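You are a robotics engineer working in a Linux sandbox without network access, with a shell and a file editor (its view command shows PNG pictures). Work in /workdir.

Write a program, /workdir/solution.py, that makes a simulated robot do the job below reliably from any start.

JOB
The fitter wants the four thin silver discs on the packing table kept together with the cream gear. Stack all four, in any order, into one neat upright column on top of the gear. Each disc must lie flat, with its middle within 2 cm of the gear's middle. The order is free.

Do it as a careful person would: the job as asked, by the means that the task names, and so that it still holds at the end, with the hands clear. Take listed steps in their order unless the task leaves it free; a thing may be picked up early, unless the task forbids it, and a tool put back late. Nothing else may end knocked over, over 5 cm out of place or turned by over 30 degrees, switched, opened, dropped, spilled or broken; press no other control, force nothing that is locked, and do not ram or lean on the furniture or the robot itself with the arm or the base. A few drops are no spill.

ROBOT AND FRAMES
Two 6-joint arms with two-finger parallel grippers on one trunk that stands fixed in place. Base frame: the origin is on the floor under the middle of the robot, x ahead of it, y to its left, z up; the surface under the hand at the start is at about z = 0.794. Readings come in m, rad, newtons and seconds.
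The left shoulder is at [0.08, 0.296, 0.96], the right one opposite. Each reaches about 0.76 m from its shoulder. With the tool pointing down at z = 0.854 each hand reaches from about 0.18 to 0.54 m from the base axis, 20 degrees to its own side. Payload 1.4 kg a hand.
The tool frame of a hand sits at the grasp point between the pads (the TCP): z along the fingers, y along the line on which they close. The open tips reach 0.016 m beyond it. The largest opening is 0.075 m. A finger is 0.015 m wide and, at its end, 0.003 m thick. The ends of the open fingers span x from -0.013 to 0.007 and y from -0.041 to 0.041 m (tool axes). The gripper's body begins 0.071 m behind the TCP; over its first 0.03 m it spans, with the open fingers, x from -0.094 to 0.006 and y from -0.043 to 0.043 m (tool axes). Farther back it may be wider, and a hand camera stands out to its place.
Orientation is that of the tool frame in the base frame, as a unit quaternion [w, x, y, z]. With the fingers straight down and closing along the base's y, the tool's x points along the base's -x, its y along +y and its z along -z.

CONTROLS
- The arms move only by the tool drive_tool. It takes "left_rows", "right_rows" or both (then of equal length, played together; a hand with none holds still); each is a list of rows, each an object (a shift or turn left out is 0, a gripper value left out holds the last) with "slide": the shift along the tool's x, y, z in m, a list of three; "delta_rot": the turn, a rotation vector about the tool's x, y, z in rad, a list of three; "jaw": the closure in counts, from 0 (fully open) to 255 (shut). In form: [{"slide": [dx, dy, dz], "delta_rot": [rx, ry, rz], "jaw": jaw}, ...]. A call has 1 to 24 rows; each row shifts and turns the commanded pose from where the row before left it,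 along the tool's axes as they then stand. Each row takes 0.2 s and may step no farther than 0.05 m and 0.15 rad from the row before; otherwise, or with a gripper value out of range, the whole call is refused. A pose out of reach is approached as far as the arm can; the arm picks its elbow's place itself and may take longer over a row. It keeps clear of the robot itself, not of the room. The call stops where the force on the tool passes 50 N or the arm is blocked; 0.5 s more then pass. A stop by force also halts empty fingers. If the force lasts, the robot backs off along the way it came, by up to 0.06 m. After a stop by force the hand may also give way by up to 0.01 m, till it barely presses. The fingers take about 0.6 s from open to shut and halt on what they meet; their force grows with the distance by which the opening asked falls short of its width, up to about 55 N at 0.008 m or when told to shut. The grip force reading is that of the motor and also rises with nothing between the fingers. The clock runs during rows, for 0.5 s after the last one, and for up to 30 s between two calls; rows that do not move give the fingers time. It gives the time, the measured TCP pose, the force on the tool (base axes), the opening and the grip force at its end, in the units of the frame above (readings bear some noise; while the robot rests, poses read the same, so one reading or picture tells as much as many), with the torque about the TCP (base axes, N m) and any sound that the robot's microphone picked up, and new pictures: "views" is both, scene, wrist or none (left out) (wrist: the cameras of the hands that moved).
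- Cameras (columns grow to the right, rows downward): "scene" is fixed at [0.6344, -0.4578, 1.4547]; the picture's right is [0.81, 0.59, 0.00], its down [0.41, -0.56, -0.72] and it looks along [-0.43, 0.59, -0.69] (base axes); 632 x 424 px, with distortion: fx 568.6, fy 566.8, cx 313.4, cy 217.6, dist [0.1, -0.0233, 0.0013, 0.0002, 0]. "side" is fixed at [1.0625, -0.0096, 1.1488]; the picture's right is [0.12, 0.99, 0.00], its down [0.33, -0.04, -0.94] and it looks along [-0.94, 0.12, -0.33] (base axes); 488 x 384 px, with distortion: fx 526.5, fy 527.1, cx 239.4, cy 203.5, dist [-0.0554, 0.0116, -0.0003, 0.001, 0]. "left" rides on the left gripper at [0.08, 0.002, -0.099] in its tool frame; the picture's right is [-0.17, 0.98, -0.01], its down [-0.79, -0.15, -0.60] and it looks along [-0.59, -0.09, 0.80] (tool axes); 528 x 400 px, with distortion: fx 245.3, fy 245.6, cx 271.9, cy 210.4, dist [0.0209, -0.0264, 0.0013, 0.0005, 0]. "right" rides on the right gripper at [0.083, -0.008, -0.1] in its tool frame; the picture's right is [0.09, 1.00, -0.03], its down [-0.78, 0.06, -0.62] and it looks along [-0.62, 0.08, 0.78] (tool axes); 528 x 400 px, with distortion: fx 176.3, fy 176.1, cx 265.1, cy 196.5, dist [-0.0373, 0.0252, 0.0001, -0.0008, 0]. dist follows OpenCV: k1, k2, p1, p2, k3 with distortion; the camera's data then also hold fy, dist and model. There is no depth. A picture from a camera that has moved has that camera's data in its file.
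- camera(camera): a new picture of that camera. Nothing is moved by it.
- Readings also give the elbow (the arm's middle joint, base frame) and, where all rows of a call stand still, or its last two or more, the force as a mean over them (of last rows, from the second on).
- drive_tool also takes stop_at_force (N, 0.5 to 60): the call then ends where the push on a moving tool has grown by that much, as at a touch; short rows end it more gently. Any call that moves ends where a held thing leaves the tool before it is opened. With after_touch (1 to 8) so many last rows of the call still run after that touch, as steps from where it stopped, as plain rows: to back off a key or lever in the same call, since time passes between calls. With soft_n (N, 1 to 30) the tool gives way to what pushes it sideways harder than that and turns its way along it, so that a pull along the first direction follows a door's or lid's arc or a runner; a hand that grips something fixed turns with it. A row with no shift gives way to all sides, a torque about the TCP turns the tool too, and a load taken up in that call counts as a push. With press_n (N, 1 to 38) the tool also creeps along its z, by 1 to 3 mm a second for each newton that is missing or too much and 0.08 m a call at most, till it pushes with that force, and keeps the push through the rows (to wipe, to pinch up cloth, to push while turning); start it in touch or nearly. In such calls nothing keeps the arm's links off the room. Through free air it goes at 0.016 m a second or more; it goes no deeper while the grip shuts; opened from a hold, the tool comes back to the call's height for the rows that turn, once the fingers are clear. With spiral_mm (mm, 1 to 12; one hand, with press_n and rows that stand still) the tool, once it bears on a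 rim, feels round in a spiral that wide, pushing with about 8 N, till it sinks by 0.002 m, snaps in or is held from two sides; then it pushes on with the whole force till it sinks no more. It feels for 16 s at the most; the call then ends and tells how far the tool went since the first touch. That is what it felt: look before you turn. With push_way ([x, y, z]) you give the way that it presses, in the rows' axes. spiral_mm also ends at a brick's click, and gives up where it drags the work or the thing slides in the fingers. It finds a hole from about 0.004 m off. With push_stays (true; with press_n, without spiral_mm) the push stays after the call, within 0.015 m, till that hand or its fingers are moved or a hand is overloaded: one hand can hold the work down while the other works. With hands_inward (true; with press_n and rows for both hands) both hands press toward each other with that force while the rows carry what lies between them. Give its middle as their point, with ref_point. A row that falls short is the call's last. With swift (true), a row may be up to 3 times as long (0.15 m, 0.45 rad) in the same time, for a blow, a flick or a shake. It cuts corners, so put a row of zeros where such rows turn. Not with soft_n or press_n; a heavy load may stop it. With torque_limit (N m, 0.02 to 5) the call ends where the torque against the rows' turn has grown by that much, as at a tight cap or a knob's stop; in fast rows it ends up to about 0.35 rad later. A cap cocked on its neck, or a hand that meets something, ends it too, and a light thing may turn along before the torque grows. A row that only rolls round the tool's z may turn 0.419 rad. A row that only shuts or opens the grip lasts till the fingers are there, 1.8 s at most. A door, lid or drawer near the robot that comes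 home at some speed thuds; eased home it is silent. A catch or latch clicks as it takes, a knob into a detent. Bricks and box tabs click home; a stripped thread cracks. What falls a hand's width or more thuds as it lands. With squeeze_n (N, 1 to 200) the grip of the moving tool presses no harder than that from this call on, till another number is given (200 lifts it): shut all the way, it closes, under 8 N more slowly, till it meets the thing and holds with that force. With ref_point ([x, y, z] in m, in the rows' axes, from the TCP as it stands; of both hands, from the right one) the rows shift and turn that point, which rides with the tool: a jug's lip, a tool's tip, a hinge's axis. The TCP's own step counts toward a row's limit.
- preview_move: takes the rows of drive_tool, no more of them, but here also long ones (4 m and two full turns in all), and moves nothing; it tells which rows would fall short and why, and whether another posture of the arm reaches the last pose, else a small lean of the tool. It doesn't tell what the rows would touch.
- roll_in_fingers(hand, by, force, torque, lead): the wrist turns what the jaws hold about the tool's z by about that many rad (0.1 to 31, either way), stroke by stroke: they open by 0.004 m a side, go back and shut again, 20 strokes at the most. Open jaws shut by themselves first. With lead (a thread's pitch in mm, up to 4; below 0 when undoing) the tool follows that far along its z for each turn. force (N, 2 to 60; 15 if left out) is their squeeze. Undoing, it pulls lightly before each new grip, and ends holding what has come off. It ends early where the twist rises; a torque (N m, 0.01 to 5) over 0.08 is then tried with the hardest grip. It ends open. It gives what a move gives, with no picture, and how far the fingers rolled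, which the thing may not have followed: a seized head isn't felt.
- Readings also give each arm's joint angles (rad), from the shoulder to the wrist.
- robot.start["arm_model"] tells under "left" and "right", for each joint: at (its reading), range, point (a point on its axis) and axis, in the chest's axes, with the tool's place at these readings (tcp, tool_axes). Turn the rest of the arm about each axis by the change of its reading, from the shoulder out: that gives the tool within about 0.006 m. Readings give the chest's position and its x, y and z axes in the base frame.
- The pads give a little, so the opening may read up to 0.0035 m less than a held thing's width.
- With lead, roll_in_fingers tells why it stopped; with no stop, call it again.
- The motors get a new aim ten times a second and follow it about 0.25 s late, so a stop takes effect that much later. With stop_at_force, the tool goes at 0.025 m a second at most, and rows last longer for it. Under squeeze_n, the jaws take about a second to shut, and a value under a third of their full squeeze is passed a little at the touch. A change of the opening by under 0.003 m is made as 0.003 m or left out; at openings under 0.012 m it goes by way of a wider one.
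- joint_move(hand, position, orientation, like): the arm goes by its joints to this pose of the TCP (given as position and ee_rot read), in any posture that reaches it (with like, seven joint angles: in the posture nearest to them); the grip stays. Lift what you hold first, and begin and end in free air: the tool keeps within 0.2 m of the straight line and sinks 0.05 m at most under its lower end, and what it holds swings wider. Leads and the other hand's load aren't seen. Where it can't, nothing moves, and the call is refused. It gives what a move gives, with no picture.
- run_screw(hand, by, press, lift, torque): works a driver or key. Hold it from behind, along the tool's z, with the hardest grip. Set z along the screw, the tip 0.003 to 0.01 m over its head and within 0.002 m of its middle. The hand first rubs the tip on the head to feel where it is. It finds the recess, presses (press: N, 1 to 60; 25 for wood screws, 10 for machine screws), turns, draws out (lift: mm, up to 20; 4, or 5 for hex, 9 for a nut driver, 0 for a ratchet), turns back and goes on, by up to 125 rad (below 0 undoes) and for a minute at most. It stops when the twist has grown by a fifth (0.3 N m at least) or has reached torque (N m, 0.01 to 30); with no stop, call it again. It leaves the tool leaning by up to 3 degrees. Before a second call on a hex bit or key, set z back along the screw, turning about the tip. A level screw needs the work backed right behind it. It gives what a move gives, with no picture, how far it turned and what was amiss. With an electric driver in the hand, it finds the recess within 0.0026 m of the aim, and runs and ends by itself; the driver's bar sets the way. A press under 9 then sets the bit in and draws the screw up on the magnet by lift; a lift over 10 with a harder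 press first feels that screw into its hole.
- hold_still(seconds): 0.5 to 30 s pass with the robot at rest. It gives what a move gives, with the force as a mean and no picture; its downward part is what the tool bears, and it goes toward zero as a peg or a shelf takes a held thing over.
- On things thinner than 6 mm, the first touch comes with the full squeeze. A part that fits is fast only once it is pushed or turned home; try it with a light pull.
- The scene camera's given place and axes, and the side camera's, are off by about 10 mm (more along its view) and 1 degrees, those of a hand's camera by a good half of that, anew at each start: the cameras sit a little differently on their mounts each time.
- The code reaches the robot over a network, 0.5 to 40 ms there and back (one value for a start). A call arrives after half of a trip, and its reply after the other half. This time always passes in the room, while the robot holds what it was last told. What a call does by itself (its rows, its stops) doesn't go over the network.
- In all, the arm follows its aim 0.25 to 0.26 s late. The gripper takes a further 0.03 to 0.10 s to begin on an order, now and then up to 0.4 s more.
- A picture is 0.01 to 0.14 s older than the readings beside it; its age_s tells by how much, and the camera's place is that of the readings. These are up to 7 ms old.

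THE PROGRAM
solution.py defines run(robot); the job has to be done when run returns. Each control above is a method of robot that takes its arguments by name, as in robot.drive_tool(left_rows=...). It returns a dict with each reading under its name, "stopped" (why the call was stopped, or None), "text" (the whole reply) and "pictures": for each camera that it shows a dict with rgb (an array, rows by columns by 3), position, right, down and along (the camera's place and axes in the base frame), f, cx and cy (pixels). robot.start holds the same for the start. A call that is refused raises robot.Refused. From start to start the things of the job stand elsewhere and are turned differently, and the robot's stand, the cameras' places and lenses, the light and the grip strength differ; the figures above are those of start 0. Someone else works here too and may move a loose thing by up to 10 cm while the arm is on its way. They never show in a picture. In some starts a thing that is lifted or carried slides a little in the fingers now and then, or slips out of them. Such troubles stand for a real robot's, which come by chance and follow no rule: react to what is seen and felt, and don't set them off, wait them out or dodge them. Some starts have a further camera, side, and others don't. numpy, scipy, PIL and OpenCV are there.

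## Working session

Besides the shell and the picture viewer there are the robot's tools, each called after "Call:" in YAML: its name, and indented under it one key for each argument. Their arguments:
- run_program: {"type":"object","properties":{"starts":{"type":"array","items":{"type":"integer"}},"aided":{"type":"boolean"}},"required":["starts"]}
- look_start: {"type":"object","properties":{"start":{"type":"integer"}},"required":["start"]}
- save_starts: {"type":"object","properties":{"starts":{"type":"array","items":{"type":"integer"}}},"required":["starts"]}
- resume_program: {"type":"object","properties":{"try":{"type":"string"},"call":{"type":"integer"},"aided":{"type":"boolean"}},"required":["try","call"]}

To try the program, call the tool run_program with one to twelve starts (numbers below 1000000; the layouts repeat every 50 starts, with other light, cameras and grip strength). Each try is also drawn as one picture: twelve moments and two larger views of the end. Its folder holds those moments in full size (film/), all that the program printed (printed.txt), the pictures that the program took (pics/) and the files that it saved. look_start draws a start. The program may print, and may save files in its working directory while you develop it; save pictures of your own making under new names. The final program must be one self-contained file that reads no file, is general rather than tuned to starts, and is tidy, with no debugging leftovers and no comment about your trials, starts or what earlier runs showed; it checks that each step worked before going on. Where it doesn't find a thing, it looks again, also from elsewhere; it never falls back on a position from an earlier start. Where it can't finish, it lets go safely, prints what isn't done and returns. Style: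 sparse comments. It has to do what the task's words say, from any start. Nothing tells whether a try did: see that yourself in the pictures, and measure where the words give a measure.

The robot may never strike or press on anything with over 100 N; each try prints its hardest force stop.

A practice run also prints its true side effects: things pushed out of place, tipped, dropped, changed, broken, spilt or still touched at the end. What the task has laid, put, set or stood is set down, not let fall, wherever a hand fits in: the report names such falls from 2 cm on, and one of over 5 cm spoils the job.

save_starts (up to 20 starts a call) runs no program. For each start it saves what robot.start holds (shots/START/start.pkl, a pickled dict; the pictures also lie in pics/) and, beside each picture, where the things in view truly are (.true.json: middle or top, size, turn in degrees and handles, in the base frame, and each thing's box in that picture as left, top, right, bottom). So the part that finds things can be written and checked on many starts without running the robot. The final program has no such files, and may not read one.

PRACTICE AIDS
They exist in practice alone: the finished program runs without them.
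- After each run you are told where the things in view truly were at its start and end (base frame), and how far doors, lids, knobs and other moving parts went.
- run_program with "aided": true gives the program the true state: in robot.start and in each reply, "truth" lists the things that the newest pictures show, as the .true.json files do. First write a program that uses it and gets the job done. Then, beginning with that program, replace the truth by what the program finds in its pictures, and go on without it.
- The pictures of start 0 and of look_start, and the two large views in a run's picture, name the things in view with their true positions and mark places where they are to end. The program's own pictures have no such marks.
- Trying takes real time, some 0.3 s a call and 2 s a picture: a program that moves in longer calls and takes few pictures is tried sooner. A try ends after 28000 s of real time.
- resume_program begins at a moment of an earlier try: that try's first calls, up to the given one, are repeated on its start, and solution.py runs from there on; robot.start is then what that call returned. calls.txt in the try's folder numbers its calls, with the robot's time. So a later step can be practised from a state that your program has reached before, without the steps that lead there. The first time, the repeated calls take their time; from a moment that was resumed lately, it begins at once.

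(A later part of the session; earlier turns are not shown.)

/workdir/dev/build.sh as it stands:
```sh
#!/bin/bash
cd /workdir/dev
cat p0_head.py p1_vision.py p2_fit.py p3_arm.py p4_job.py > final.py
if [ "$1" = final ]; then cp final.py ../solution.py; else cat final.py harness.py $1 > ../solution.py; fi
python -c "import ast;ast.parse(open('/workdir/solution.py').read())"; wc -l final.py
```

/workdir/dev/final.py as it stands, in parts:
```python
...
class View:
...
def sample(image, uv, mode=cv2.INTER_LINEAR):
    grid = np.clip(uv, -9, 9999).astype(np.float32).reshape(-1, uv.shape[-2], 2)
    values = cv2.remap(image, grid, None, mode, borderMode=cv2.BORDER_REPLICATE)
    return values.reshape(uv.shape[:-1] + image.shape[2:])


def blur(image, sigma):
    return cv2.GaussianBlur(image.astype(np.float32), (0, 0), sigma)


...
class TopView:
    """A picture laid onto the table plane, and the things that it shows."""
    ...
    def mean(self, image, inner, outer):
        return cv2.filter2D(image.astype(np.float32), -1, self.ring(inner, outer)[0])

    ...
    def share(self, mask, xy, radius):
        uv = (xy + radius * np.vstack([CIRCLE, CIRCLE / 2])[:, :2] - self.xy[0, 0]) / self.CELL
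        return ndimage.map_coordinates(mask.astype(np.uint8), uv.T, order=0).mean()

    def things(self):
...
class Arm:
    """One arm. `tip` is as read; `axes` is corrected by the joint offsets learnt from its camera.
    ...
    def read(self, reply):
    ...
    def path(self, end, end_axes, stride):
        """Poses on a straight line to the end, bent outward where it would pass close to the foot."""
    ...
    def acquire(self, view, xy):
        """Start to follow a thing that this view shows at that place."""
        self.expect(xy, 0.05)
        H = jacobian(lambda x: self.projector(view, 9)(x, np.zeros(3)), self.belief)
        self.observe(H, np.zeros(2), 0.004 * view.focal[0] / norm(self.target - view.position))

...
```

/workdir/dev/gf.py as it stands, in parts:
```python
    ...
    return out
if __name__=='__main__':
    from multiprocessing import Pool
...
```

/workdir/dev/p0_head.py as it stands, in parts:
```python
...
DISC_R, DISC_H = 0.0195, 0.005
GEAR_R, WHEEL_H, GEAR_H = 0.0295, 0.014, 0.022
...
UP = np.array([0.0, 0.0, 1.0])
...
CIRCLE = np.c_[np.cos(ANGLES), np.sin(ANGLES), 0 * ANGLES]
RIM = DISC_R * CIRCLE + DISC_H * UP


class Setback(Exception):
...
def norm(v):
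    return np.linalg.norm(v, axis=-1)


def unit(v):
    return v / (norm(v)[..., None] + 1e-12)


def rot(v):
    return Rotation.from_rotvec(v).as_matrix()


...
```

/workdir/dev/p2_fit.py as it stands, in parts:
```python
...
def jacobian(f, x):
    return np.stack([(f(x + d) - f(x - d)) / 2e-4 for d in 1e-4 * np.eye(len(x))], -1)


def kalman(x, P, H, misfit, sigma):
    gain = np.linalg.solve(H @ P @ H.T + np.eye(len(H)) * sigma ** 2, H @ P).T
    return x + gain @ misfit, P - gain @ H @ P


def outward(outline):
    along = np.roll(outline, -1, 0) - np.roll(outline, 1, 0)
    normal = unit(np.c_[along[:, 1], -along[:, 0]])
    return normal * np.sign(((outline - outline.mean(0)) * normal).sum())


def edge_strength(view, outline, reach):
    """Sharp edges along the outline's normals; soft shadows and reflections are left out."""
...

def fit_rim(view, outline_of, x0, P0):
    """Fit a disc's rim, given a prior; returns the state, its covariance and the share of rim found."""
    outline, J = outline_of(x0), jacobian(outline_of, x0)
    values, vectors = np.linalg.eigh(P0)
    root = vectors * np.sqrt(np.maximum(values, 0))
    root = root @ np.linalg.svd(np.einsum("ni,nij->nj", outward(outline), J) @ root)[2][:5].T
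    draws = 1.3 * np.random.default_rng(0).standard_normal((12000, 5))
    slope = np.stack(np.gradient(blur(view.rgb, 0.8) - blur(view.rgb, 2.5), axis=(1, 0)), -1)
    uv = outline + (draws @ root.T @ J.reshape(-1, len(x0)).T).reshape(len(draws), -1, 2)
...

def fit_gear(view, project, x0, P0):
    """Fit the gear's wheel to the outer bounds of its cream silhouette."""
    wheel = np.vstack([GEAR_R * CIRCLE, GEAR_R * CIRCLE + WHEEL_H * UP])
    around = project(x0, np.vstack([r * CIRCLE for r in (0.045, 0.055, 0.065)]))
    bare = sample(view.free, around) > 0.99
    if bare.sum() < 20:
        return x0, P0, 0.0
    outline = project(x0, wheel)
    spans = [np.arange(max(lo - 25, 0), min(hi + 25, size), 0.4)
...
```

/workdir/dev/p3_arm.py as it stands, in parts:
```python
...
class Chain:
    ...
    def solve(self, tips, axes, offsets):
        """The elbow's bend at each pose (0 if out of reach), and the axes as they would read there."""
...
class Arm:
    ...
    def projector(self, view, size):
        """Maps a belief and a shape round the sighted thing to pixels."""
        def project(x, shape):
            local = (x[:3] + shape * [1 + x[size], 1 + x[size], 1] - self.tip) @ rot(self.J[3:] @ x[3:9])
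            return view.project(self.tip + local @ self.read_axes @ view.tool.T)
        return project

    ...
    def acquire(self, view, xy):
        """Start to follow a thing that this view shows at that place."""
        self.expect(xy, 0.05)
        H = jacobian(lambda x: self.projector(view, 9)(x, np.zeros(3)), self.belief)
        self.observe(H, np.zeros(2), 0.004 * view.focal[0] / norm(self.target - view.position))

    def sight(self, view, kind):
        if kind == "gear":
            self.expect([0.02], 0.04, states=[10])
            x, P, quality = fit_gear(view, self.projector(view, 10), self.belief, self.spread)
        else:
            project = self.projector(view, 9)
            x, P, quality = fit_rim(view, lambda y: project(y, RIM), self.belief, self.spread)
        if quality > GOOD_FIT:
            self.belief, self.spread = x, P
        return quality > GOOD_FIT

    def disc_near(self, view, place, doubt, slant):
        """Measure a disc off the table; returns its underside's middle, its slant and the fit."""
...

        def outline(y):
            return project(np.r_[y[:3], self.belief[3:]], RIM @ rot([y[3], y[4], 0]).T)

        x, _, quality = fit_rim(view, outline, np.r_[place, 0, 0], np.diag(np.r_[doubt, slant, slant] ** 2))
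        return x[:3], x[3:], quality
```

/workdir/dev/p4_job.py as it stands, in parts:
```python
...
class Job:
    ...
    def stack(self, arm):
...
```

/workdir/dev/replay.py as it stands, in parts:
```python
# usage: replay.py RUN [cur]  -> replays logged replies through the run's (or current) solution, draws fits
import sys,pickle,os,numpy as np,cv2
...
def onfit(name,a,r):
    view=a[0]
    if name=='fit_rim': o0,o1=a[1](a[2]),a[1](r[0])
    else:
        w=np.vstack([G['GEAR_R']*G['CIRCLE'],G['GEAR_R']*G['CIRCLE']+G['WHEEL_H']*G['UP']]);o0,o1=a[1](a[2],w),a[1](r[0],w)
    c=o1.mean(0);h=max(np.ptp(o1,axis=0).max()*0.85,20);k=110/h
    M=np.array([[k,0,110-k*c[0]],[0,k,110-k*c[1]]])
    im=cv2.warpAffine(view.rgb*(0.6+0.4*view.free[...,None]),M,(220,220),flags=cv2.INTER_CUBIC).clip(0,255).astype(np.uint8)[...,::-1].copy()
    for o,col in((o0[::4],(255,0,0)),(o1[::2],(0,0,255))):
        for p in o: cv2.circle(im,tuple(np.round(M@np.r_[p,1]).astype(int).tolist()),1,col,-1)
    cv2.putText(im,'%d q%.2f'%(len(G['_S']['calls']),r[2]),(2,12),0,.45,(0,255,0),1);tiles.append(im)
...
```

```bash
cd /workdir/dev; mkdir -p sets; cat > mkset.py <<'E'
import sys,pickle,os,numpy as np,cv2,types,io,contextlib,copy
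def collect(run):
    run_dir='/workdir/runs/'+run
    m=types.ModuleType('sol');sys.modules['sol']=m;G=m.__dict__;exec(open(run_dir+'/solution.py').read(),G)
    start,calls=pickle.load(open(run_dir+'/log.pkl','rb'))
    class Fake:
        class Refused(Exception):pass
        def __init__(s): s.start=start;s.i=0
        def __getattr__(s,n):
            def call(**kw):
                name,k,rep=calls[s.i];s.i+=1
                if isinstance(rep,str): raise s.Refused(rep)
                return rep
            return call
    out=[];A=G['Arm'];last={}
    def snap(a): return copy.deepcopy({k:v for k,v in a.__dict__.items() if k not in('robot','chain')})
    def vs(v): return {k:(x.astype(np.uint8) if k in('rgb','free') else x) for k,x in v.__dict__.items()}
    def wrap(n):
        f=getattr(A,n)
        def g(a,view,*args):
            if n=='acquire': last['acq']=(snap(a),np.array(args[0]))
            else:
                acq=last.pop('acq',None)
                out.append(dict(run=run,call=len(G['_S']['calls']),what=n,args=args,arm=acq[0] if acq else snap(a),xy=acq[1] if acq else None,view=vs(view),truth=G['_S']['truth'],stacked=G['_S']['job'].stacked))
            return f(a,view,*args)
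        setattr(A,n,g)
    for n in('acquire','sight','disc_near'): wrap(n)
    G['_S']['out']='/dev/null'
    with contextlib.redirect_stdout(io.StringIO()): G['run'](Fake())
    pickle.dump(out,open('sets/'+run+'.pkl','wb'))
if __name__=='__main__':
    from multiprocessing import Pool
    Pool(2).map(collect,[os.path.basename(a) for a in sys.argv[1:]])
E
OMP_NUM_THREADS=1 python mkset.py ../runs/010_*; du -sh sets; df -h /workdir | tail -1
cat > ev.py <<'E'
# ev.py KIND [N]: acq | track | held | top | gear : run current code on the saved sightings; draw the worst
import sys,glob,pickle,time,numpy as np,cv2
import final as F
from final import *
kind=sys.argv[1]
def kind_of(e):
    if e['what']=='sight': return 'gear' if e['args'][0]=='gear' else 'acq' if e['xy'] is not None else 'track'
    return 'held' if e['arm']['width']<0.05 else 'top'
LAST={}
_f=F.fit_rim
def spy(*a):
    r=_f(*a); LAST['v']=(a,r); return r
F.fit_rim=spy
def load(e):
    a=Arm.__new__(Arm); a.__dict__.update(e['arm']); v=View.__new__(View); v.__dict__.update(e['view']); v.rgb=v.rgb.astype(np.float32); v.free=v.free.astype(np.float32)
    return a,v
def tile(view,o0,o1,text):
    o0,o1=o0.reshape(-1,2),o1.reshape(-1,2)
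    c=o1.mean(0);h=max(np.ptp(o1,axis=0).max()*0.85,20);k=100/h
    M=np.array([[k,0,100-k*c[0]],[0,k,100-k*c[1]]])
    im=cv2.warpAffine(view.rgb*(0.6+0.4*view.free[...,None]),M,(200,200),flags=cv2.INTER_CUBIC).clip(0,255).astype(np.uint8)[...,::-1].copy()
    for o,col in((o0[::4],(255,0,0)),(o1[::2],(0,0,255))):
        for p in o: cv2.circle(im,tuple(np.round(M@np.r_[p,1]).astype(int).tolist()),1,col,-1)
    cv2.putText(im,text,(2,12),0,.42,(0,120,0),1); return im
def do(f):
    R=[]
    for e in pickle.load(open(f,'rb')):
        if kind_of(e)!=kind: continue
        a,v=load(e); t0=time.process_time()
        if kind=='acq': a.acquire(v,e['xy'])
        res=getattr(a,e['what'])(v,*e['args']); args,r=LAST['v']
        R.append((r[2],time.process_time()-t0,tile(v,args[1](args[2]),args[1](r[0]),'%s %d q%.2f'%(e['run'][1:3]+'/'+e['run'][9:],e['call'],r[2]))))
    return R
if __name__=='__main__':
    from multiprocessing import Pool
    R=sorted(sum(Pool(2).map(do,sorted(glob.glob('sets/*.pkl'))),[]),key=lambda r:r[0])
    print(len(R),'q',np.percentile([r[0] for r in R],[0,5,10,25,50]).round(2),'t',np.mean([r[1] for r in R]).round(3))
    n=int(sys.argv[2]) if len(sys.argv)>2 else 24
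    cv2.imwrite('v.png',np.vstack([np.hstack([r[2] for r in R[i:i+8]]) for i in range(0,n,8)]))
E
OMP_NUM_THREADS=1 python ev.py acq 32
```

```text
448M	sets
/dev/vda        252G  3.0G   79G   4% /
72 q [0.1  0.63 0.74 0.8  0.87] t 0.112
```

View /workdir/dev/v.png

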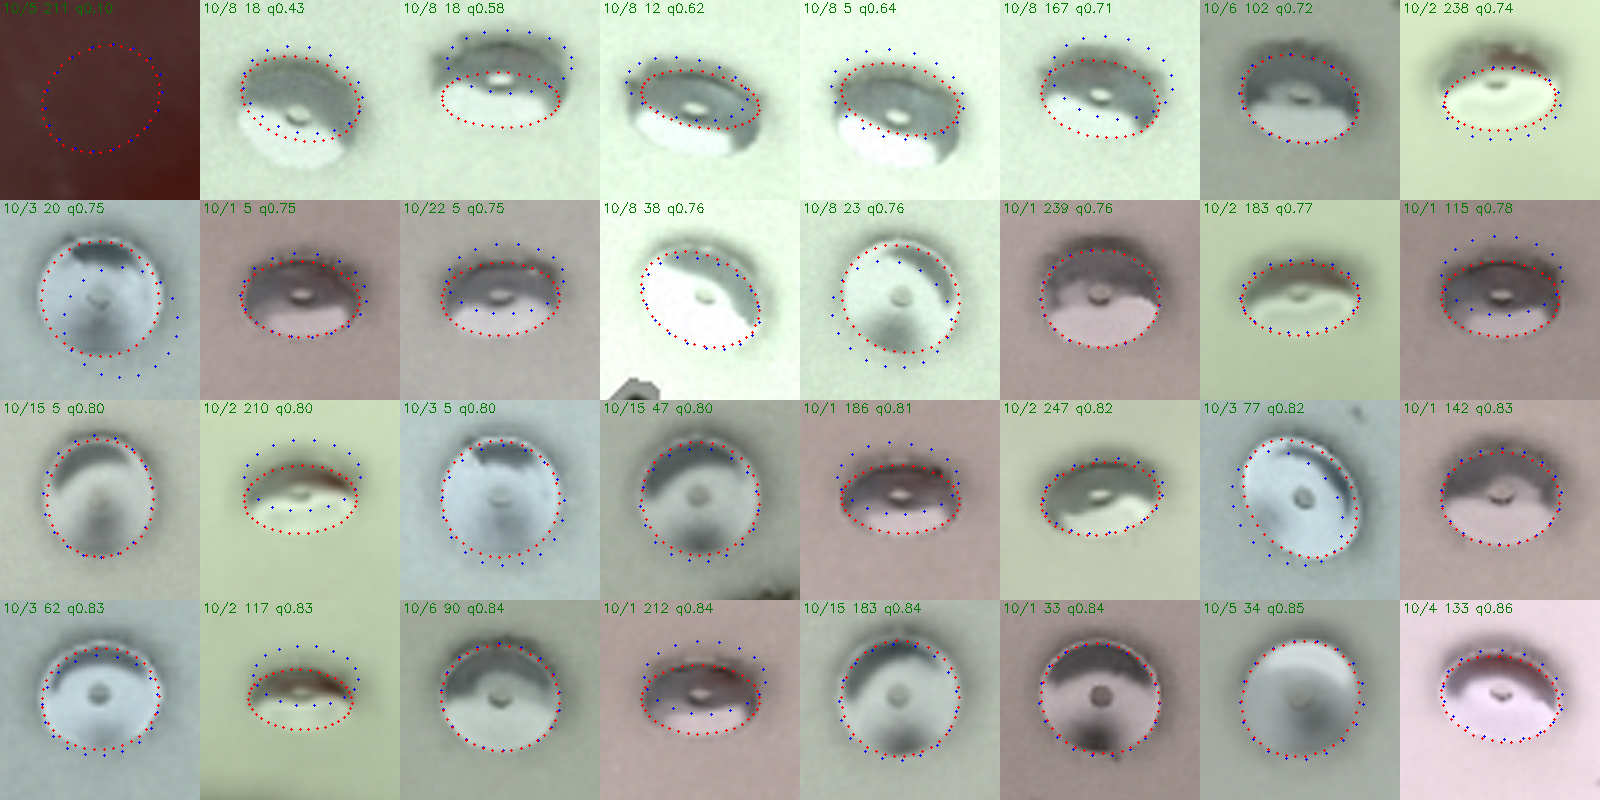

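```bash
cd /workdir/dev; cp -r /workdir/dev/p?_*.py /tmp/ ; mkdir -p v10; cp p?_*.py harness.py v10/; python - <<'E'
import re
s=open('p2_fit.py').read()
a=s.index('def fit_rim'); b=s.index('def fit_gear')
s=s[:a]+'''def fit_rim(view, project, x0, P0):
    """Fit a disc's rim, given a prior; returns the state, its covariance and the share of rim found."""
    rim, hole = project(x0, RIM), project(x0, HOLE)
    J, J_hole = (jacobian(lambda x: project(x, shape), x0) for shape in (RIM, HOLE))
    slope = np.stack(np.gradient(blur(view.rgb, 0.8) - blur(view.rgb, 2.5), axis=(1, 0)), -1).mean(2)
    slope *= view.free[..., None]

    def alignment(outline, J, shifts):
        local = sample(slope, outline + np.tensordot(shifts, J, (1, 2)))
        across, power = (local * outward(outline)).sum(-1) ** 2, (local ** 2).sum(-1)
        return ((2 * across - power) / (power + 2.0)).mean(1)

    def refine(x):
        for window in (2.0, 1.5, 1.0, 0.8, 0.6, 0.6):
            outline, base = project(x, RIM), x
            H = np.einsum("ni,nij->nj", outward(outline), J)
            offsets, strength = edge_strength(view, outline, 7)
            pull = strength ** 2 * np.exp(-0.5 * (offsets / window) ** 2) + 1e-9
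            miss, peak = pull @ offsets / pull.sum(1), np.sqrt(pull.max(1))
            for _ in range(2):
                weight = peak ** 2 / (peak ** 2 + 9) / (1 + ((miss - H @ (x - base)) / window) ** 2)
                x, P = kalman(x0, P0, H, miss + H @ (base - x0), 1.3 / np.sqrt(weight))
        quality = weight.sum() / max(sample(view.free, outline).sum(), 0.6 * len(outline))
        return x, P, quality - 0.004 * (x - x0) @ np.linalg.solve(P0, x - x0)

    values, vectors = np.linalg.eigh(P0)
    root = vectors * np.sqrt(np.maximum(values, 0))
    root = root @ np.linalg.svd(np.einsum("ni,nij->nj", outward(rim), J) @ root)[2][:5].T
    draws = 1.3 * np.random.default_rng(0).standard_normal((15000, 5))
    shifts = draws @ root.T
    merit = alignment(rim, J, shifts) + 0.4 * alignment(hole, J_hole, shifts) - 0.003 * norm(draws) ** 2
    fits = []
    for _ in range(8):
        best = shifts[merit.argmax()]
        fits.append(refine(x0 + best))
        merit[norm(np.tensordot(shifts - best, J[::18], (1, 2))).max(1) < 1.5] = -np.inf
    return max(fits, key=lambda fit: fit[2] + 0.2 * alignment(hole, J_hole, [fit[0] - x0])[0])


'''+s[b:]
open('p2_fit.py','w').write(s)
s=open('p0_head.py').read()
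s=s.replace("RIM = DISC_R * CIRCLE + DISC_H * UP\n","RIM = DISC_R * CIRCLE + DISC_H * UP\nHOLE = 0.0036 * CIRCLE[::3] + 0.003 * UP\n")
open('p0_head.py','w').write(s)
s=open('p3_arm.py').read()
s=s.replace('''            project = self.projector(view, 9)
            x, P, quality = fit_rim(view, lambda y: project(y, RIM), self.belief, self.spread)
''','''            x, P, quality = fit_rim(view, self.projector(view, 9), self.belief, self.spread)
''')
s=s.replace('''        def outline(y):
            return project(np.r_[y[:3], self.belief[3:]], RIM @ rot([y[3], y[4], 0]).T)

        x, _, quality = fit_rim(view, outline,''','''        def slanted(y, shape):
            return project(np.r_[y[:3], self.belief[3:]], shape @ rot([y[3], y[4], 0]).T)

        x, _, quality = fit_rim(view, slanted,''')
s=s.replace("0.004 * view.focal[0]","0.006 * view.focal[0]")
open('p3_arm.py','w').write(s)
s=open('ev.py').read()
s=s.replace("args[1](args[2]),args[1](r[0])","args[1](args[2],RIM),args[1](r[0],np.vstack([RIM,HOLE]))")
open('ev.py','w').write(s)
s=open('replay.py').read()
s=s.replace("o0,o1=a[1](a[2]),a[1](r[0])","o0,o1=a[1](a[2],G['RIM']),a[1](r[0],G['RIM'])")
open('replay.py','w').write(s)
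E
./build.sh; OMP_NUM_THREADS=1 python ev.py acq 32
```

```text
959 final.py
72 q [0.1  0.62 0.75 0.81 0.88] t 0.182
```

View /workdir/dev/v.png

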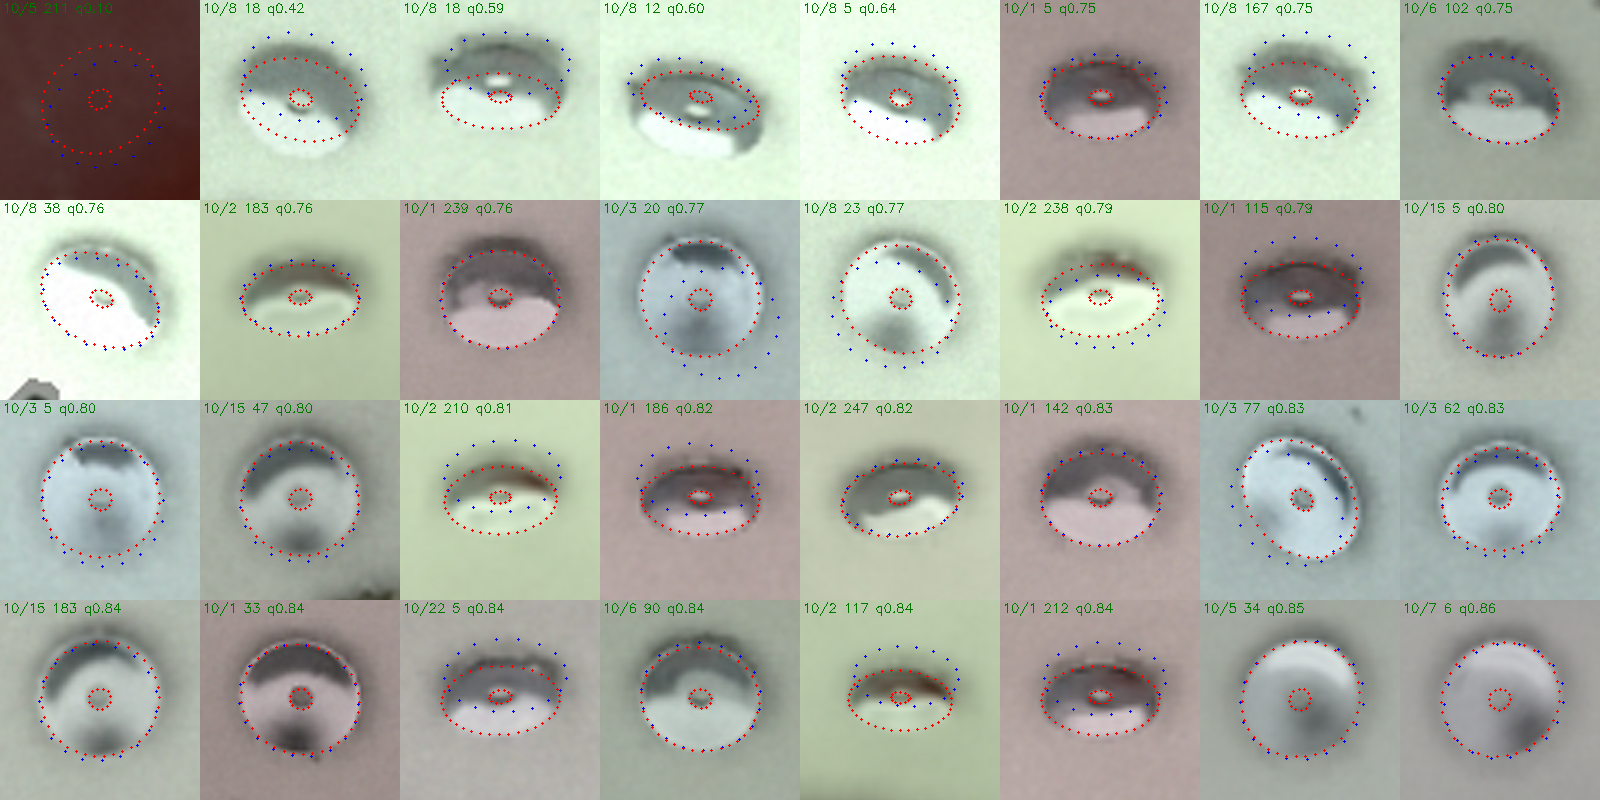

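```bash
cd /workdir/dev; sed -i 's/HOLE = 0.0036 \* CIRCLE\[::3\] + 0.003 \* UP/HOLE = 0.0034 * CIRCLE[::3] + 0.002 * UP/' p0_head.py; ./build.sh; export OMP_NUM_THREADS=1; python ev.py track 16; cp v.png v1.png; python ev.py held 16; cp v.png v2.png; python ev.py top 8; python -c "
import cv2,numpy as np
cv2.imwrite('v.png',np.vstack([cv2.imread(f) for f in ('v1.png','v2.png','v.png')]))"
```

```text
959 final.py
173 q [0.11 0.72 0.78 0.84 0.88] t 0.172
100 q [0.6  0.69 0.7  0.77 0.83] t 0.178
48 q [0.73 0.8  0.83 0.87 0.91] t 0.177
```

View /workdir/dev/v.png

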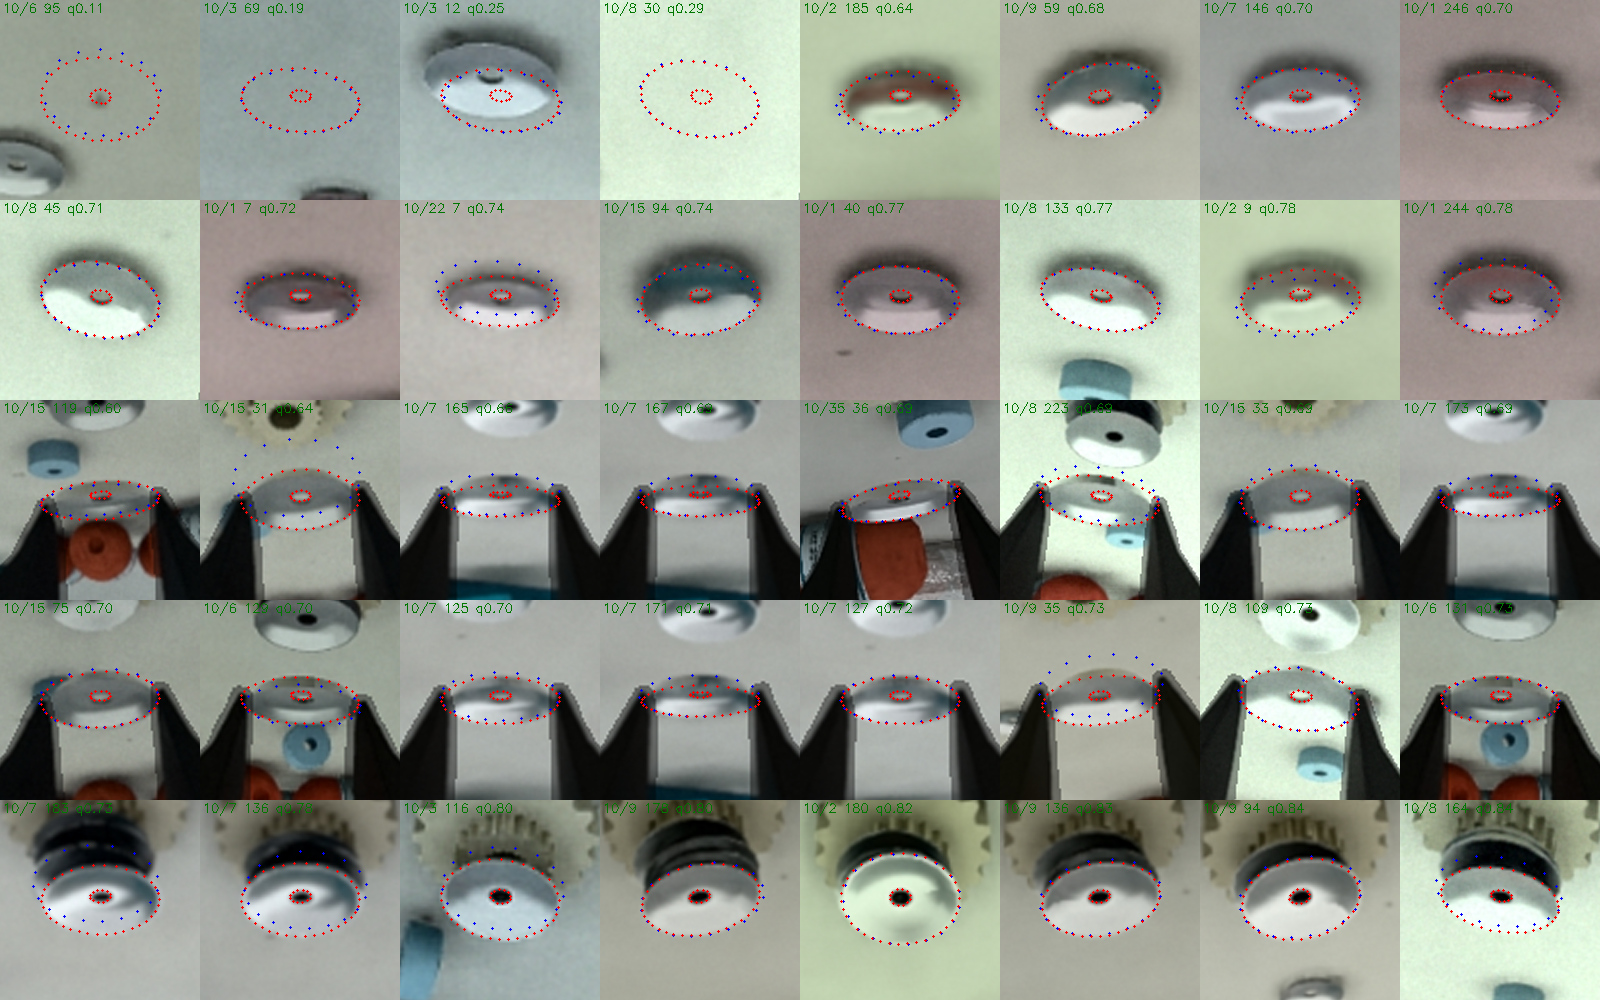

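```bash
cd /workdir/dev; python - <<'E'
import cv2,numpy as np,glob
ims=[cv2.resize(cv2.imread(glob.glob('../shots/%d/pics/*scene.png'%s)[0]),(474,318),interpolation=cv2.INTER_AREA) for s in (3,5,8,10,11,12,13,14,16,17,18,19)]
cv2.imwrite('v.png',np.vstack([np.hstack(ims[i:i+4]) for i in range(0,12,4)]))
E
cat t1.py; cat common.py | head -40
```

```text
from common import *
import time
exec(open('p0_head.py').read()+open('p1_vision.py').read())
import collections
S=collections.defaultdict(list)
for s in range(40):
    d,th=load(s)
    for cam in ('scene','side'):
        t0=time.time(); f=TopView(View(d['pictures'][cam]),(0.38,0),(0.56,1.12),TABLE_GUESS).things(); dt=time.time()-t0
        used=[]
        for t in th:
            k='disc' if 'disc' in t['name'] else 'gear' if 'gear' in t['name'] else 'other'
            c=[u for u in f if u.kind==k and norm(u.xy-t['centre'][:2])<(.07 if cam=='scene' else .12) and u not in used]
            if not c: print(s,cam,'miss',k,t['centre'],t['boxes'][cam]);continue
            u=min(c,key=lambda u:norm(u.xy-t['centre'][:2])-.1*u.score);used.append(u);S[cam,k].append((u.score,norm(u.xy-t['centre'][:2])))
        fp=[(u.kind,u.xy.round(2).tolist(),round(u.score,2)) for u in f if u not in used and u.kind!='other']
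        if fp: print(s,cam,'fp',fp)
print(dt)
for k,v in S.items(): v=np.array(v);print(k,len(v),np.percentile(v[:,0],[0,5,50]).round(2),np.percentile(v[:,1],[50,95,100]).round(3))
import pickle, json, glob, os, numpy as np
def load(s):
    d=pickle.load(open(f'/workdir/shots/{s}/start.pkl','rb'))
    th=[]
    for f in sorted(glob.glob(f'/workdir/shots/{s}/pics/*.true.json')):
        cam=os.path.basename(f).split('_')[1].split('.')[0]
        for t in json.load(open(f))['things']:
            for u in th:
                if u['name']==t['name'] and u['centre']==t['centre']:
                    u['boxes'][cam]=t.get('box');break
            else:
                t['boxes']={cam:t.get('box')}; th.append(t)
    return d,th
```

View /workdir/dev/v.png

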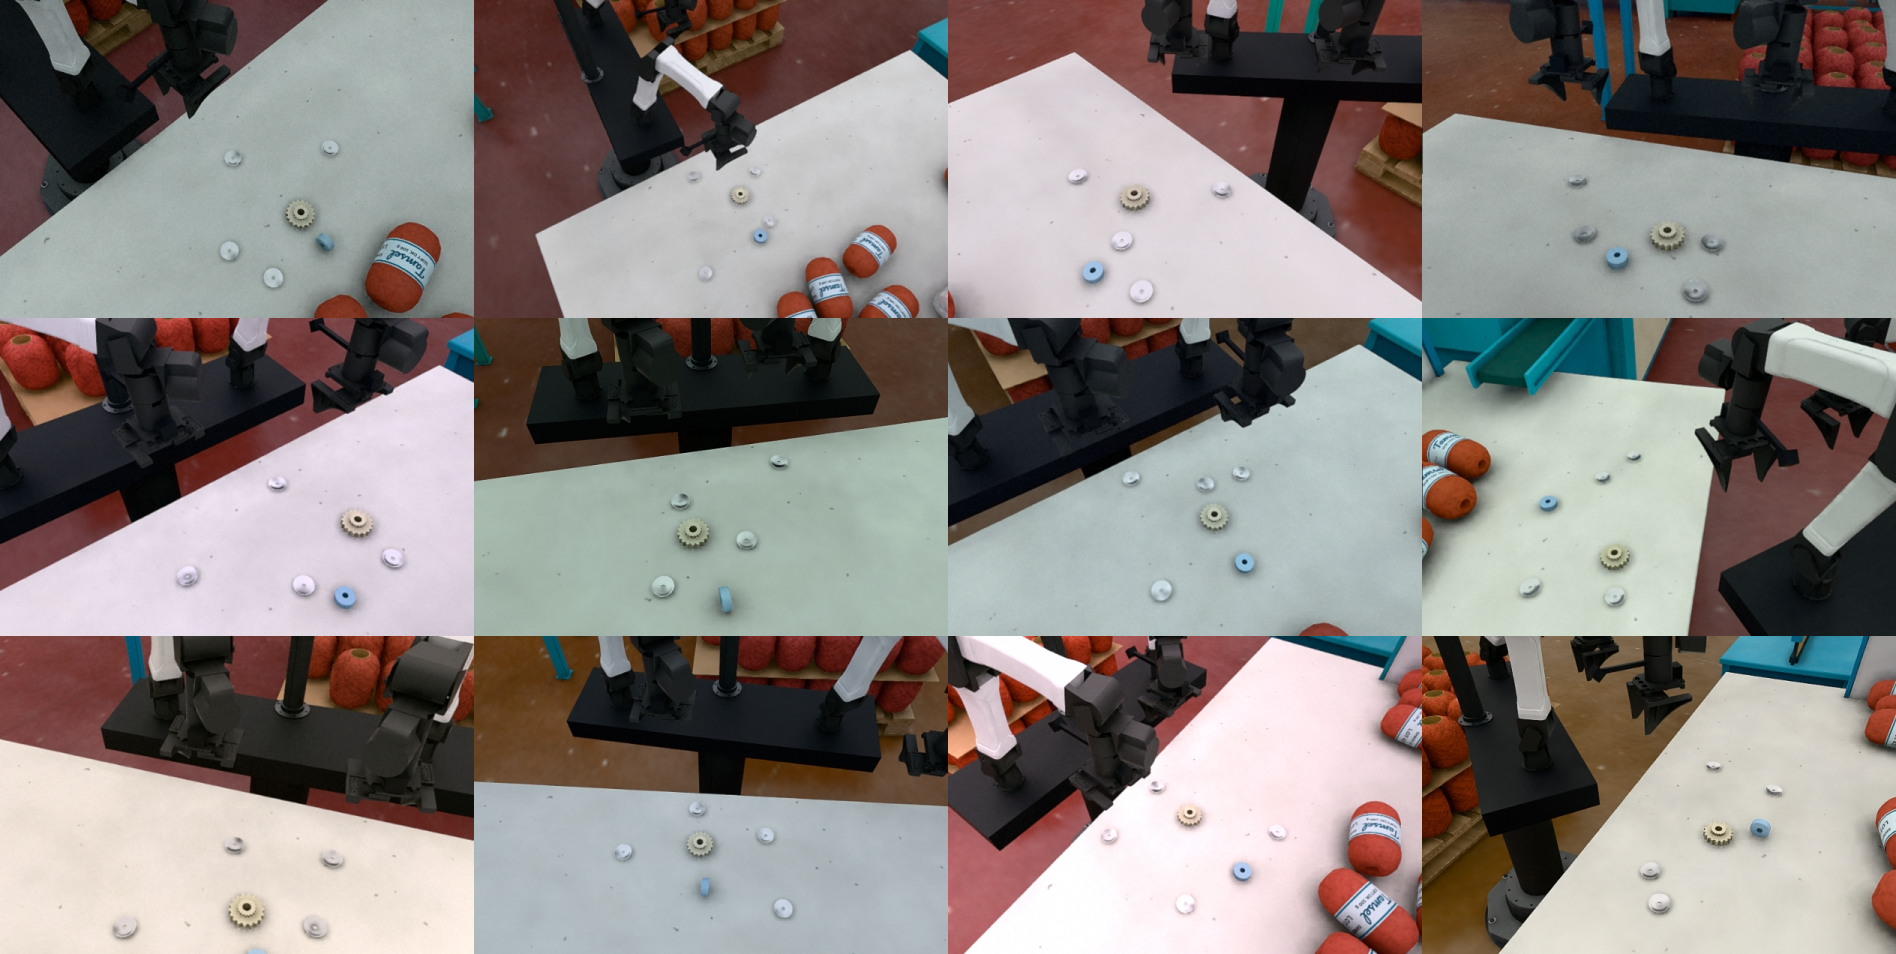

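```bash
cd /workdir/dev; cat > ev2.py <<'E'
import sys; sys.argv=['','gear']
from ev import *
def do(f):
    R=[]
    for e in pickle.load(open(f,'rb')):
        if kind_of(e)!='gear': continue
        a,v=load(e)
        if e['xy'] is not None: a.acquire(v,e['xy'])
        if not a.sight(v,'gear'): continue
        g=[t for t in e['truth'] if 'gear' in t['name']][0]
        ds=sorted([np.array(t['centre'])-g['centre'] for t in e['truth'] if 'disc' in t['name'] and norm(np.array(t['centre'][:2])-g['centre'][:2])<0.025 and t['centre'][2]-g['centre'][2]<0.032],key=lambda d:d[2])
        p,s,q=a.disc_near(v,a.target+(GEAR_H+1.5*DISC_H)*UP,[.005,.005,.008],0.02)
        n=len(ds); el=np.degrees(np.arcsin(unit(v.position-p)[2]))
        R.append((int(e['run'][9:]),e['call'],n,q,el,(p[2]-a.table-GEAR_H-(n-1)*DISC_H)*1e3, 1e3*norm((p-a.target)[:2]-ds[-1][:2]) if n else 0, a.width>0.05, np.degrees(norm(s))))
    return R
if __name__=='__main__':
    from multiprocessing import Pool
    R=np.array(sum(Pool(2).map(do,sorted(glob.glob('sets/*.pkl'))),[])); np.set_printoptions(precision=2,suppress=True,linewidth=200)
    print('bare q',np.percentile(R[R[:,2]==0,3],[0,50,90,100])); T=R[R[:,2]>0]
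    print('top q',np.percentile(T[:,3],[0,5,50])); print('zerr',np.percentile(T[:,5],[0,5,25,50,75,95,100])); print('xyerr',np.percentile(T[:,6],[50,95,100]),'slant',np.percentile(T[:,8],[50,95,100]))
    for s in np.unique(T[:,0]): print(int(s),' '.join('%.1f%s'%(r[5],'*' if r[7] else '') for r in T[T[:,0]==s]))
E
OMP_NUM_THREADS=1 python ev2.py
```

```text
bare q [0.3  0.51 0.83 0.91]
top q [0.73 0.79 0.9 ]
zerr [-6.47 -3.94 -1.92 -0.4   0.5   1.69  2.72]
xyerr [1.38 4.16 6.13] slant [0.35 0.89 1.21]
1 -2.5* -0.1 -0.3 -1.2* 0.6 0.8 0.3* 0.9 0.5 -0.2*
2 -3.0* 0.4 -0.9 -0.4* 0.6 0.8 0.2* -2.3 -0.8 -0.7*
3 1.2* 0.2 -0.1 0.4* 1.1 1.6 -0.1* 1.9 1.8 1.4*
4 0.5* 0.8 0.4 0.9* 2.7 1.2 1.1* 0.5 0.1 -0.5*
5 -0.7* 1.7 2.4 1.4* 1.2 -0.1 -0.1* -2.7 -2.7 -2.4*
6 0.3* -6.5 -6.1 -5.9* -2.0 -2.2 -2.0* -3.2 -3.1 -3.7*
7 -0.4* 1.8 1.4 0.8* -1.9 -2.0 -0.8* -0.3 -0.5 -1.0 -1.1*
8 2.3* -0.7 -0.8 -1.7* -1.4 -2.4 -2.6* 0.1 -1.1 -1.5*
9 -2.5* -2.8 -1.8 -2.4* -3.3 -2.4 -2.1* -4.6 -4.0 -4.2*
15 0.5* -1.9 -2.0 -1.4* 0.4 0.4 -0.1* 0.5 0.0 0.2*
22 -4.2* 1.0 0.3 0.1* -0.6 -1.0 -1.5* -1.1 -1.5 -2.1*
35 -1.3* 0.9 0.4 0.7 0.5* -0.0 -0.7 0.6* -0.6 -0.5 -1.3*
```

```bash
cd /workdir/dev; cat >> ev2.py <<'E'
    B=R[R[:,2]==0]; print(B[B[:,3]>0.5][:,[0,1,3,4,5]])
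E
OMP_NUM_THREADS=1 python ev2.py | tail -22
```

```text
15 0.5* -1.9 -2.0 -1.4* 0.4 0.4 -0.1* 0.5 0.0 0.2*
22 -4.2* 1.0 0.3 0.1* -0.6 -1.0 -1.5* -1.1 -1.5 -2.1*
35 -1.3* 0.9 0.4 0.7 0.5* -0.0 -0.7 0.6* -0.6 -0.5 -1.3*
[[ 15.    31.     0.59  34.36  46.78]
 [  2.    60.     0.5   53.43  -0.8 ]
 [  2.    62.     0.9   40.16  40.78]
 [ 22.     3.     0.64  55.83   4.75]
 [ 22.    65.     0.83  38.18  41.92]
 [  3.     3.     0.59  49.36  -0.11]
 [  3.    48.     0.82  21.99  33.24]
 [ 35.     3.     0.53  44.39  -0.73]
 [ 35.    34.     0.53  18.05  51.84]
 [ 35.    36.     0.53  18.24  47.7 ]
 [  4.     3.     0.63  52.08   4.67]
 [  4.    33.     0.53  48.6   -1.69]
 [  5.     3.     0.59  62.16  -0.19]
 [  5.    63.     0.52  54.7   -5.25]
 [  6.     3.     0.58  66.25 -14.33]
 [  6.    33.     0.91  44.    43.18]
 [  6.    35.     0.88  44.17  47.41]
 [  8.     3.     0.54  54.86  -5.08]
 [  9.    35.     0.73  28.5   42.05]]
```

```bash
cd /workdir/dev; cat > ev3.py <<'E'
import sys; sys.argv=['','gear']
from ev import *
def do(f):
    R=[]
    for e in pickle.load(open(f,'rb')):
        if e['xy'] is None: continue
        a,v=load(e); top=TopView(v,e['xy'],(.25,.25),a.table); found=top.things()
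        used=[]
        for t in e['truth']:
            k='disc' if 'disc' in t['name'] else 'gear' if 'gear' in t['name'] else 'other'
            g=[u for u in e['truth'] if 'gear' in u['name']]
            if k=='disc' and g and norm(np.array(t['centre'])-g[0]['centre'])<0.04: continue
            c=[u for u in found if u.kind==k and norm(u.xy-t['centre'][:2])<.055 and u not in used]
            if not c:
                if top.share(top.seen,np.array(t['centre'][:2]),0.04)>0.99: R.append(('miss',k,0,e['run'][9:],e['call'],t['centre']))
                continue
            u=min(c,key=lambda u:norm(u.xy-t['centre'][:2])); used.append(u); R.append(('hit',k,u.score))
        R+=[('fp',u.kind,round(u.score,2),e['run'][9:],e['call'],u.xy.round(2).tolist()) for u in found if u not in used]
    return R
if __name__=='__main__':
    from multiprocessing import Pool
    R=sum(Pool(2).map(do,sorted(glob.glob('sets/*.pkl'))),[])
    for k in('disc','gear','other'): print(k,np.percentile([r[2] for r in R if r[:2]==('hit',k)],[0,5,25,50]).round(2))
    for r in R:
        if r[0]!='hit': print(r)
E
OMP_NUM_THREADS=1 python ev3.py; python t1.py | grep -v "side fp" | cut -c1-200 | tail -42
```

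```text
disc [0.31 0.44 0.53 0.58]
gear [0.43 0.54 0.67 0.84]
other [0.75 0.81 0.93 0.95]
('miss', 'other', 0, '1', 3, [0.669, 0.112, 0.8])
('fp', 'gear', 0.67, '1', 3, [0.81, 0.38])
('miss', 'other', 0, '1', 5, [0.873, -0.037, 0.84])
('miss', 'other', 0, '1', 115, [0.873, -0.037, 0.84])
('fp', 'disc', 0.44, '1', 115, [0.63, 0.14])
('miss', 'other', 0, '1', 186, [0.873, -0.037, 0.84])
('fp', 'gear', 0.66, '1', 239, [0.81, -0.18])
('fp', 'disc', 0.54, '2', 3, [0.64, -0.09])
('miss', 'other', 0, '2', 7, [0.841, -0.156, 0.847])
('fp', 'disc', 0.49, '2', 7, [0.62, -0.11])
('fp', 'disc', 0.42, '2', 74, [0.61, -0.11])
('miss', 'other', 0, '2', 117, [0.841, -0.156, 0.847])
('fp', 'disc', 0.32, '2', 142, [0.63, -0.08])
('miss', 'other', 0, '2', 183, [0.841, -0.156, 0.847])
('fp', 'disc', 0.37, '2', 183, [0.62, -0.09])
('miss', 'other', 0, '2', 210, [0.841, -0.156, 0.847])
('miss', 'other', 0, '2', 238, [0.841, -0.156, 0.847])
('miss', 'other', 0, '2', 247, [0.841, -0.156, 0.847])
('miss', 'other', 0, '22', 5, [0.838, -0.685, 0.833])
('miss', 'other', 0, '3', 119, [0.093, -1.092, 0.837])
('fp', 'disc', 0.35, '3', 193, [0.34, -1.01])
('fp', 'other', 0.94, '4', 91, [0.6, 0.03])
('fp', 'other', 0.99, '5', 211, [0.22, -0.21])
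('miss', 'disc', 0, '7', 3, [0.527, 0.114, 0.794])
('fp', 'disc', 0.48, '8', 126, [0.56, -0.48])
('fp', 'disc', 0.63, '8', 195, [0.57, -0.5])
('fp', 'gear', 0.64, '9', 6, [0.27, 1.05])
5 scene fp [('disc', [0.33, -0.25], 0.36), ('disc', [0.22, -0.04], 0.35)]
6 scene fp [('disc', [-0.15, -0.9], 0.32), ('disc', [-0.11, 0.17], 0.31), ('disc', [0.03, 0.12], 0.3)]
9 scene fp [('gear', [-0.17, 1.06], 0.43)]
10 side miss disc [0.521, -0.107, 0.792] [324, 240, 348, 253]
11 side miss disc [0.589, 0.08, 0.793] [120, 270, 149, 286]
16 scene miss other [0.61, 0.056, 0.803] [326, 417, 359, 451]
16 side miss disc [0.36, 0.154, 0.798] [276, 285, 302, 302]
16 side miss other [0.61, 0.056, 0.803] [97, 286, 125, 310]
23 side miss disc [0.549, 0.144, 0.796] [372, 237, 396, 246]
24 side miss disc [0.35, 0.216, 0.802] [292, 230, 317, 241]
31 side miss disc [0.65, -0.548, 0.784] [65, 226, 80, 233]
36 scene fp [('gear', [0.61, 1.1], 0.43), ('disc', [0.78, 1.08], 0.39)]
0.7365028858184814
('scene', 'disc') 160 [0.39 0.44 0.54] [0.02  0.044 0.054]
('scene', 'gear') 40 [1. 1. 1.] [0.022 0.041 0.044]
('scene', 'other') 33 [0.65 0.75 0.92] [0.019 0.036 0.037]
('side', 'disc') 154 [0.41 0.45 0.53] [0.02  0.051 0.079]
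('side', 'gear') 40 [0.81 0.89 0.99] [0.016 0.039 0.058]
('side', 'other') 33 [0.62 0.82 0.96] [0.022 0.044 0.06 ]
```

```bash
cd /workdir/dev; cat > ev4.py <<'E'
import sys; args=sys.argv[1:]; sys.argv=['','gear']
from ev import *
ims=[]
for x in args:
    s,c=x.split(':')
    e=[e for e in pickle.load(open('sets/%s.pkl'%s,'rb')) if e['call']==int(c) and e['xy'] is not None][0]
    a,v=load(e); top=TopView(v,e['xy'],(.25,.25),a.table); im=v.rgb.astype(np.uint8)[...,::-1].copy()
    for t in top.things():
        p=v.project(np.r_[t.xy,a.table+.005]).astype(int).tolist(); cv2.circle(im,p,2,(0,0,255),-1); cv2.putText(im,'%s%.2f'%(t.kind[0],t.score),(p[0]+14,p[1]),0,.4,(0,0,255),1)
    ims.append(cv2.resize(im,(528,400)))
    print(x,[(t['name'][:5],t['centre'][:2]) for t in e['truth']])
while len(ims)%3: ims.append(ims[0]*0)
cv2.imwrite('v.png',np.vstack([np.hstack(ims[i:i+3]) for i in range(0,len(ims),3)]))
E
python ev4.py 010_start2:3 010_start2:7 010_start2:74 010_start1:3 010_start1:115 010_start7:3
```

```text
010_start2:3 [('tensi', [0.522, 0.163]), ('nylon', [0.467, -0.074]), ('tensi', [0.352, -0.308]), ('tensi', [0.697, 0.042]), ('tensi', [0.524, -0.32]), ('wax r', [0.627, -0.102]), ('rust ', [0.841, -0.156])]
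010_start2:7 [('tensi', [0.522, 0.163]), ('nylon', [0.467, -0.074]), ('tensi', [0.352, -0.308]), ('tensi', [0.697, 0.042]), ('tensi', [0.524, -0.32]), ('wax r', [0.627, -0.102]), ('rust ', [0.895, 0.294]), ('rust ', [0.841, -0.156]), ('rust ', [0.926, 0.402])]
010_start2:74 [('tensi', [0.522, 0.163]), ('nylon', [0.467, -0.074]), ('tensi', [0.463, -0.075]), ('tensi', [0.72, -0.011]), ('tensi', [0.524, -0.32]), ('wax r', [0.627, -0.102]), ('rust ', [0.845, -0.345]), ('rust ', [0.841, -0.156]), ('rust ', [0.869, -0.478])]
010_start1:3 [('tensi', [0.441, 0.231]), ('nylon', [0.595, 0.136]), ('tensi', [0.51, 0.059]), ('tensi', [0.611, 0.329]), ('tensi', [0.696, -0.003]), ('wax r', [0.669, 0.112]), ('rust ', [0.873, -0.037])]
010_start1:115 [('tensi', [0.597, 0.135]), ('nylon', [0.595, 0.136]), ('tensi', [0.596, 0.136]), ('tensi', [0.611, 0.329]), ('tensi', [0.687, 0.001]), ('wax r', [0.669, 0.112]), ('rust ', [0.873, -0.037]), ('rust ', [0.88, -0.225])]
010_start7:3 [('tensi', [0.532, 0.192]), ('nylon', [0.488, -0.084]), ('tensi', [0.335, -0.133]), ('tensi', [0.527, 0.114]), ('tensi', [0.485, -0.273]), ('wax r', [0.644, -0.029]), ('rust ', [0.89, -0.037])]
```

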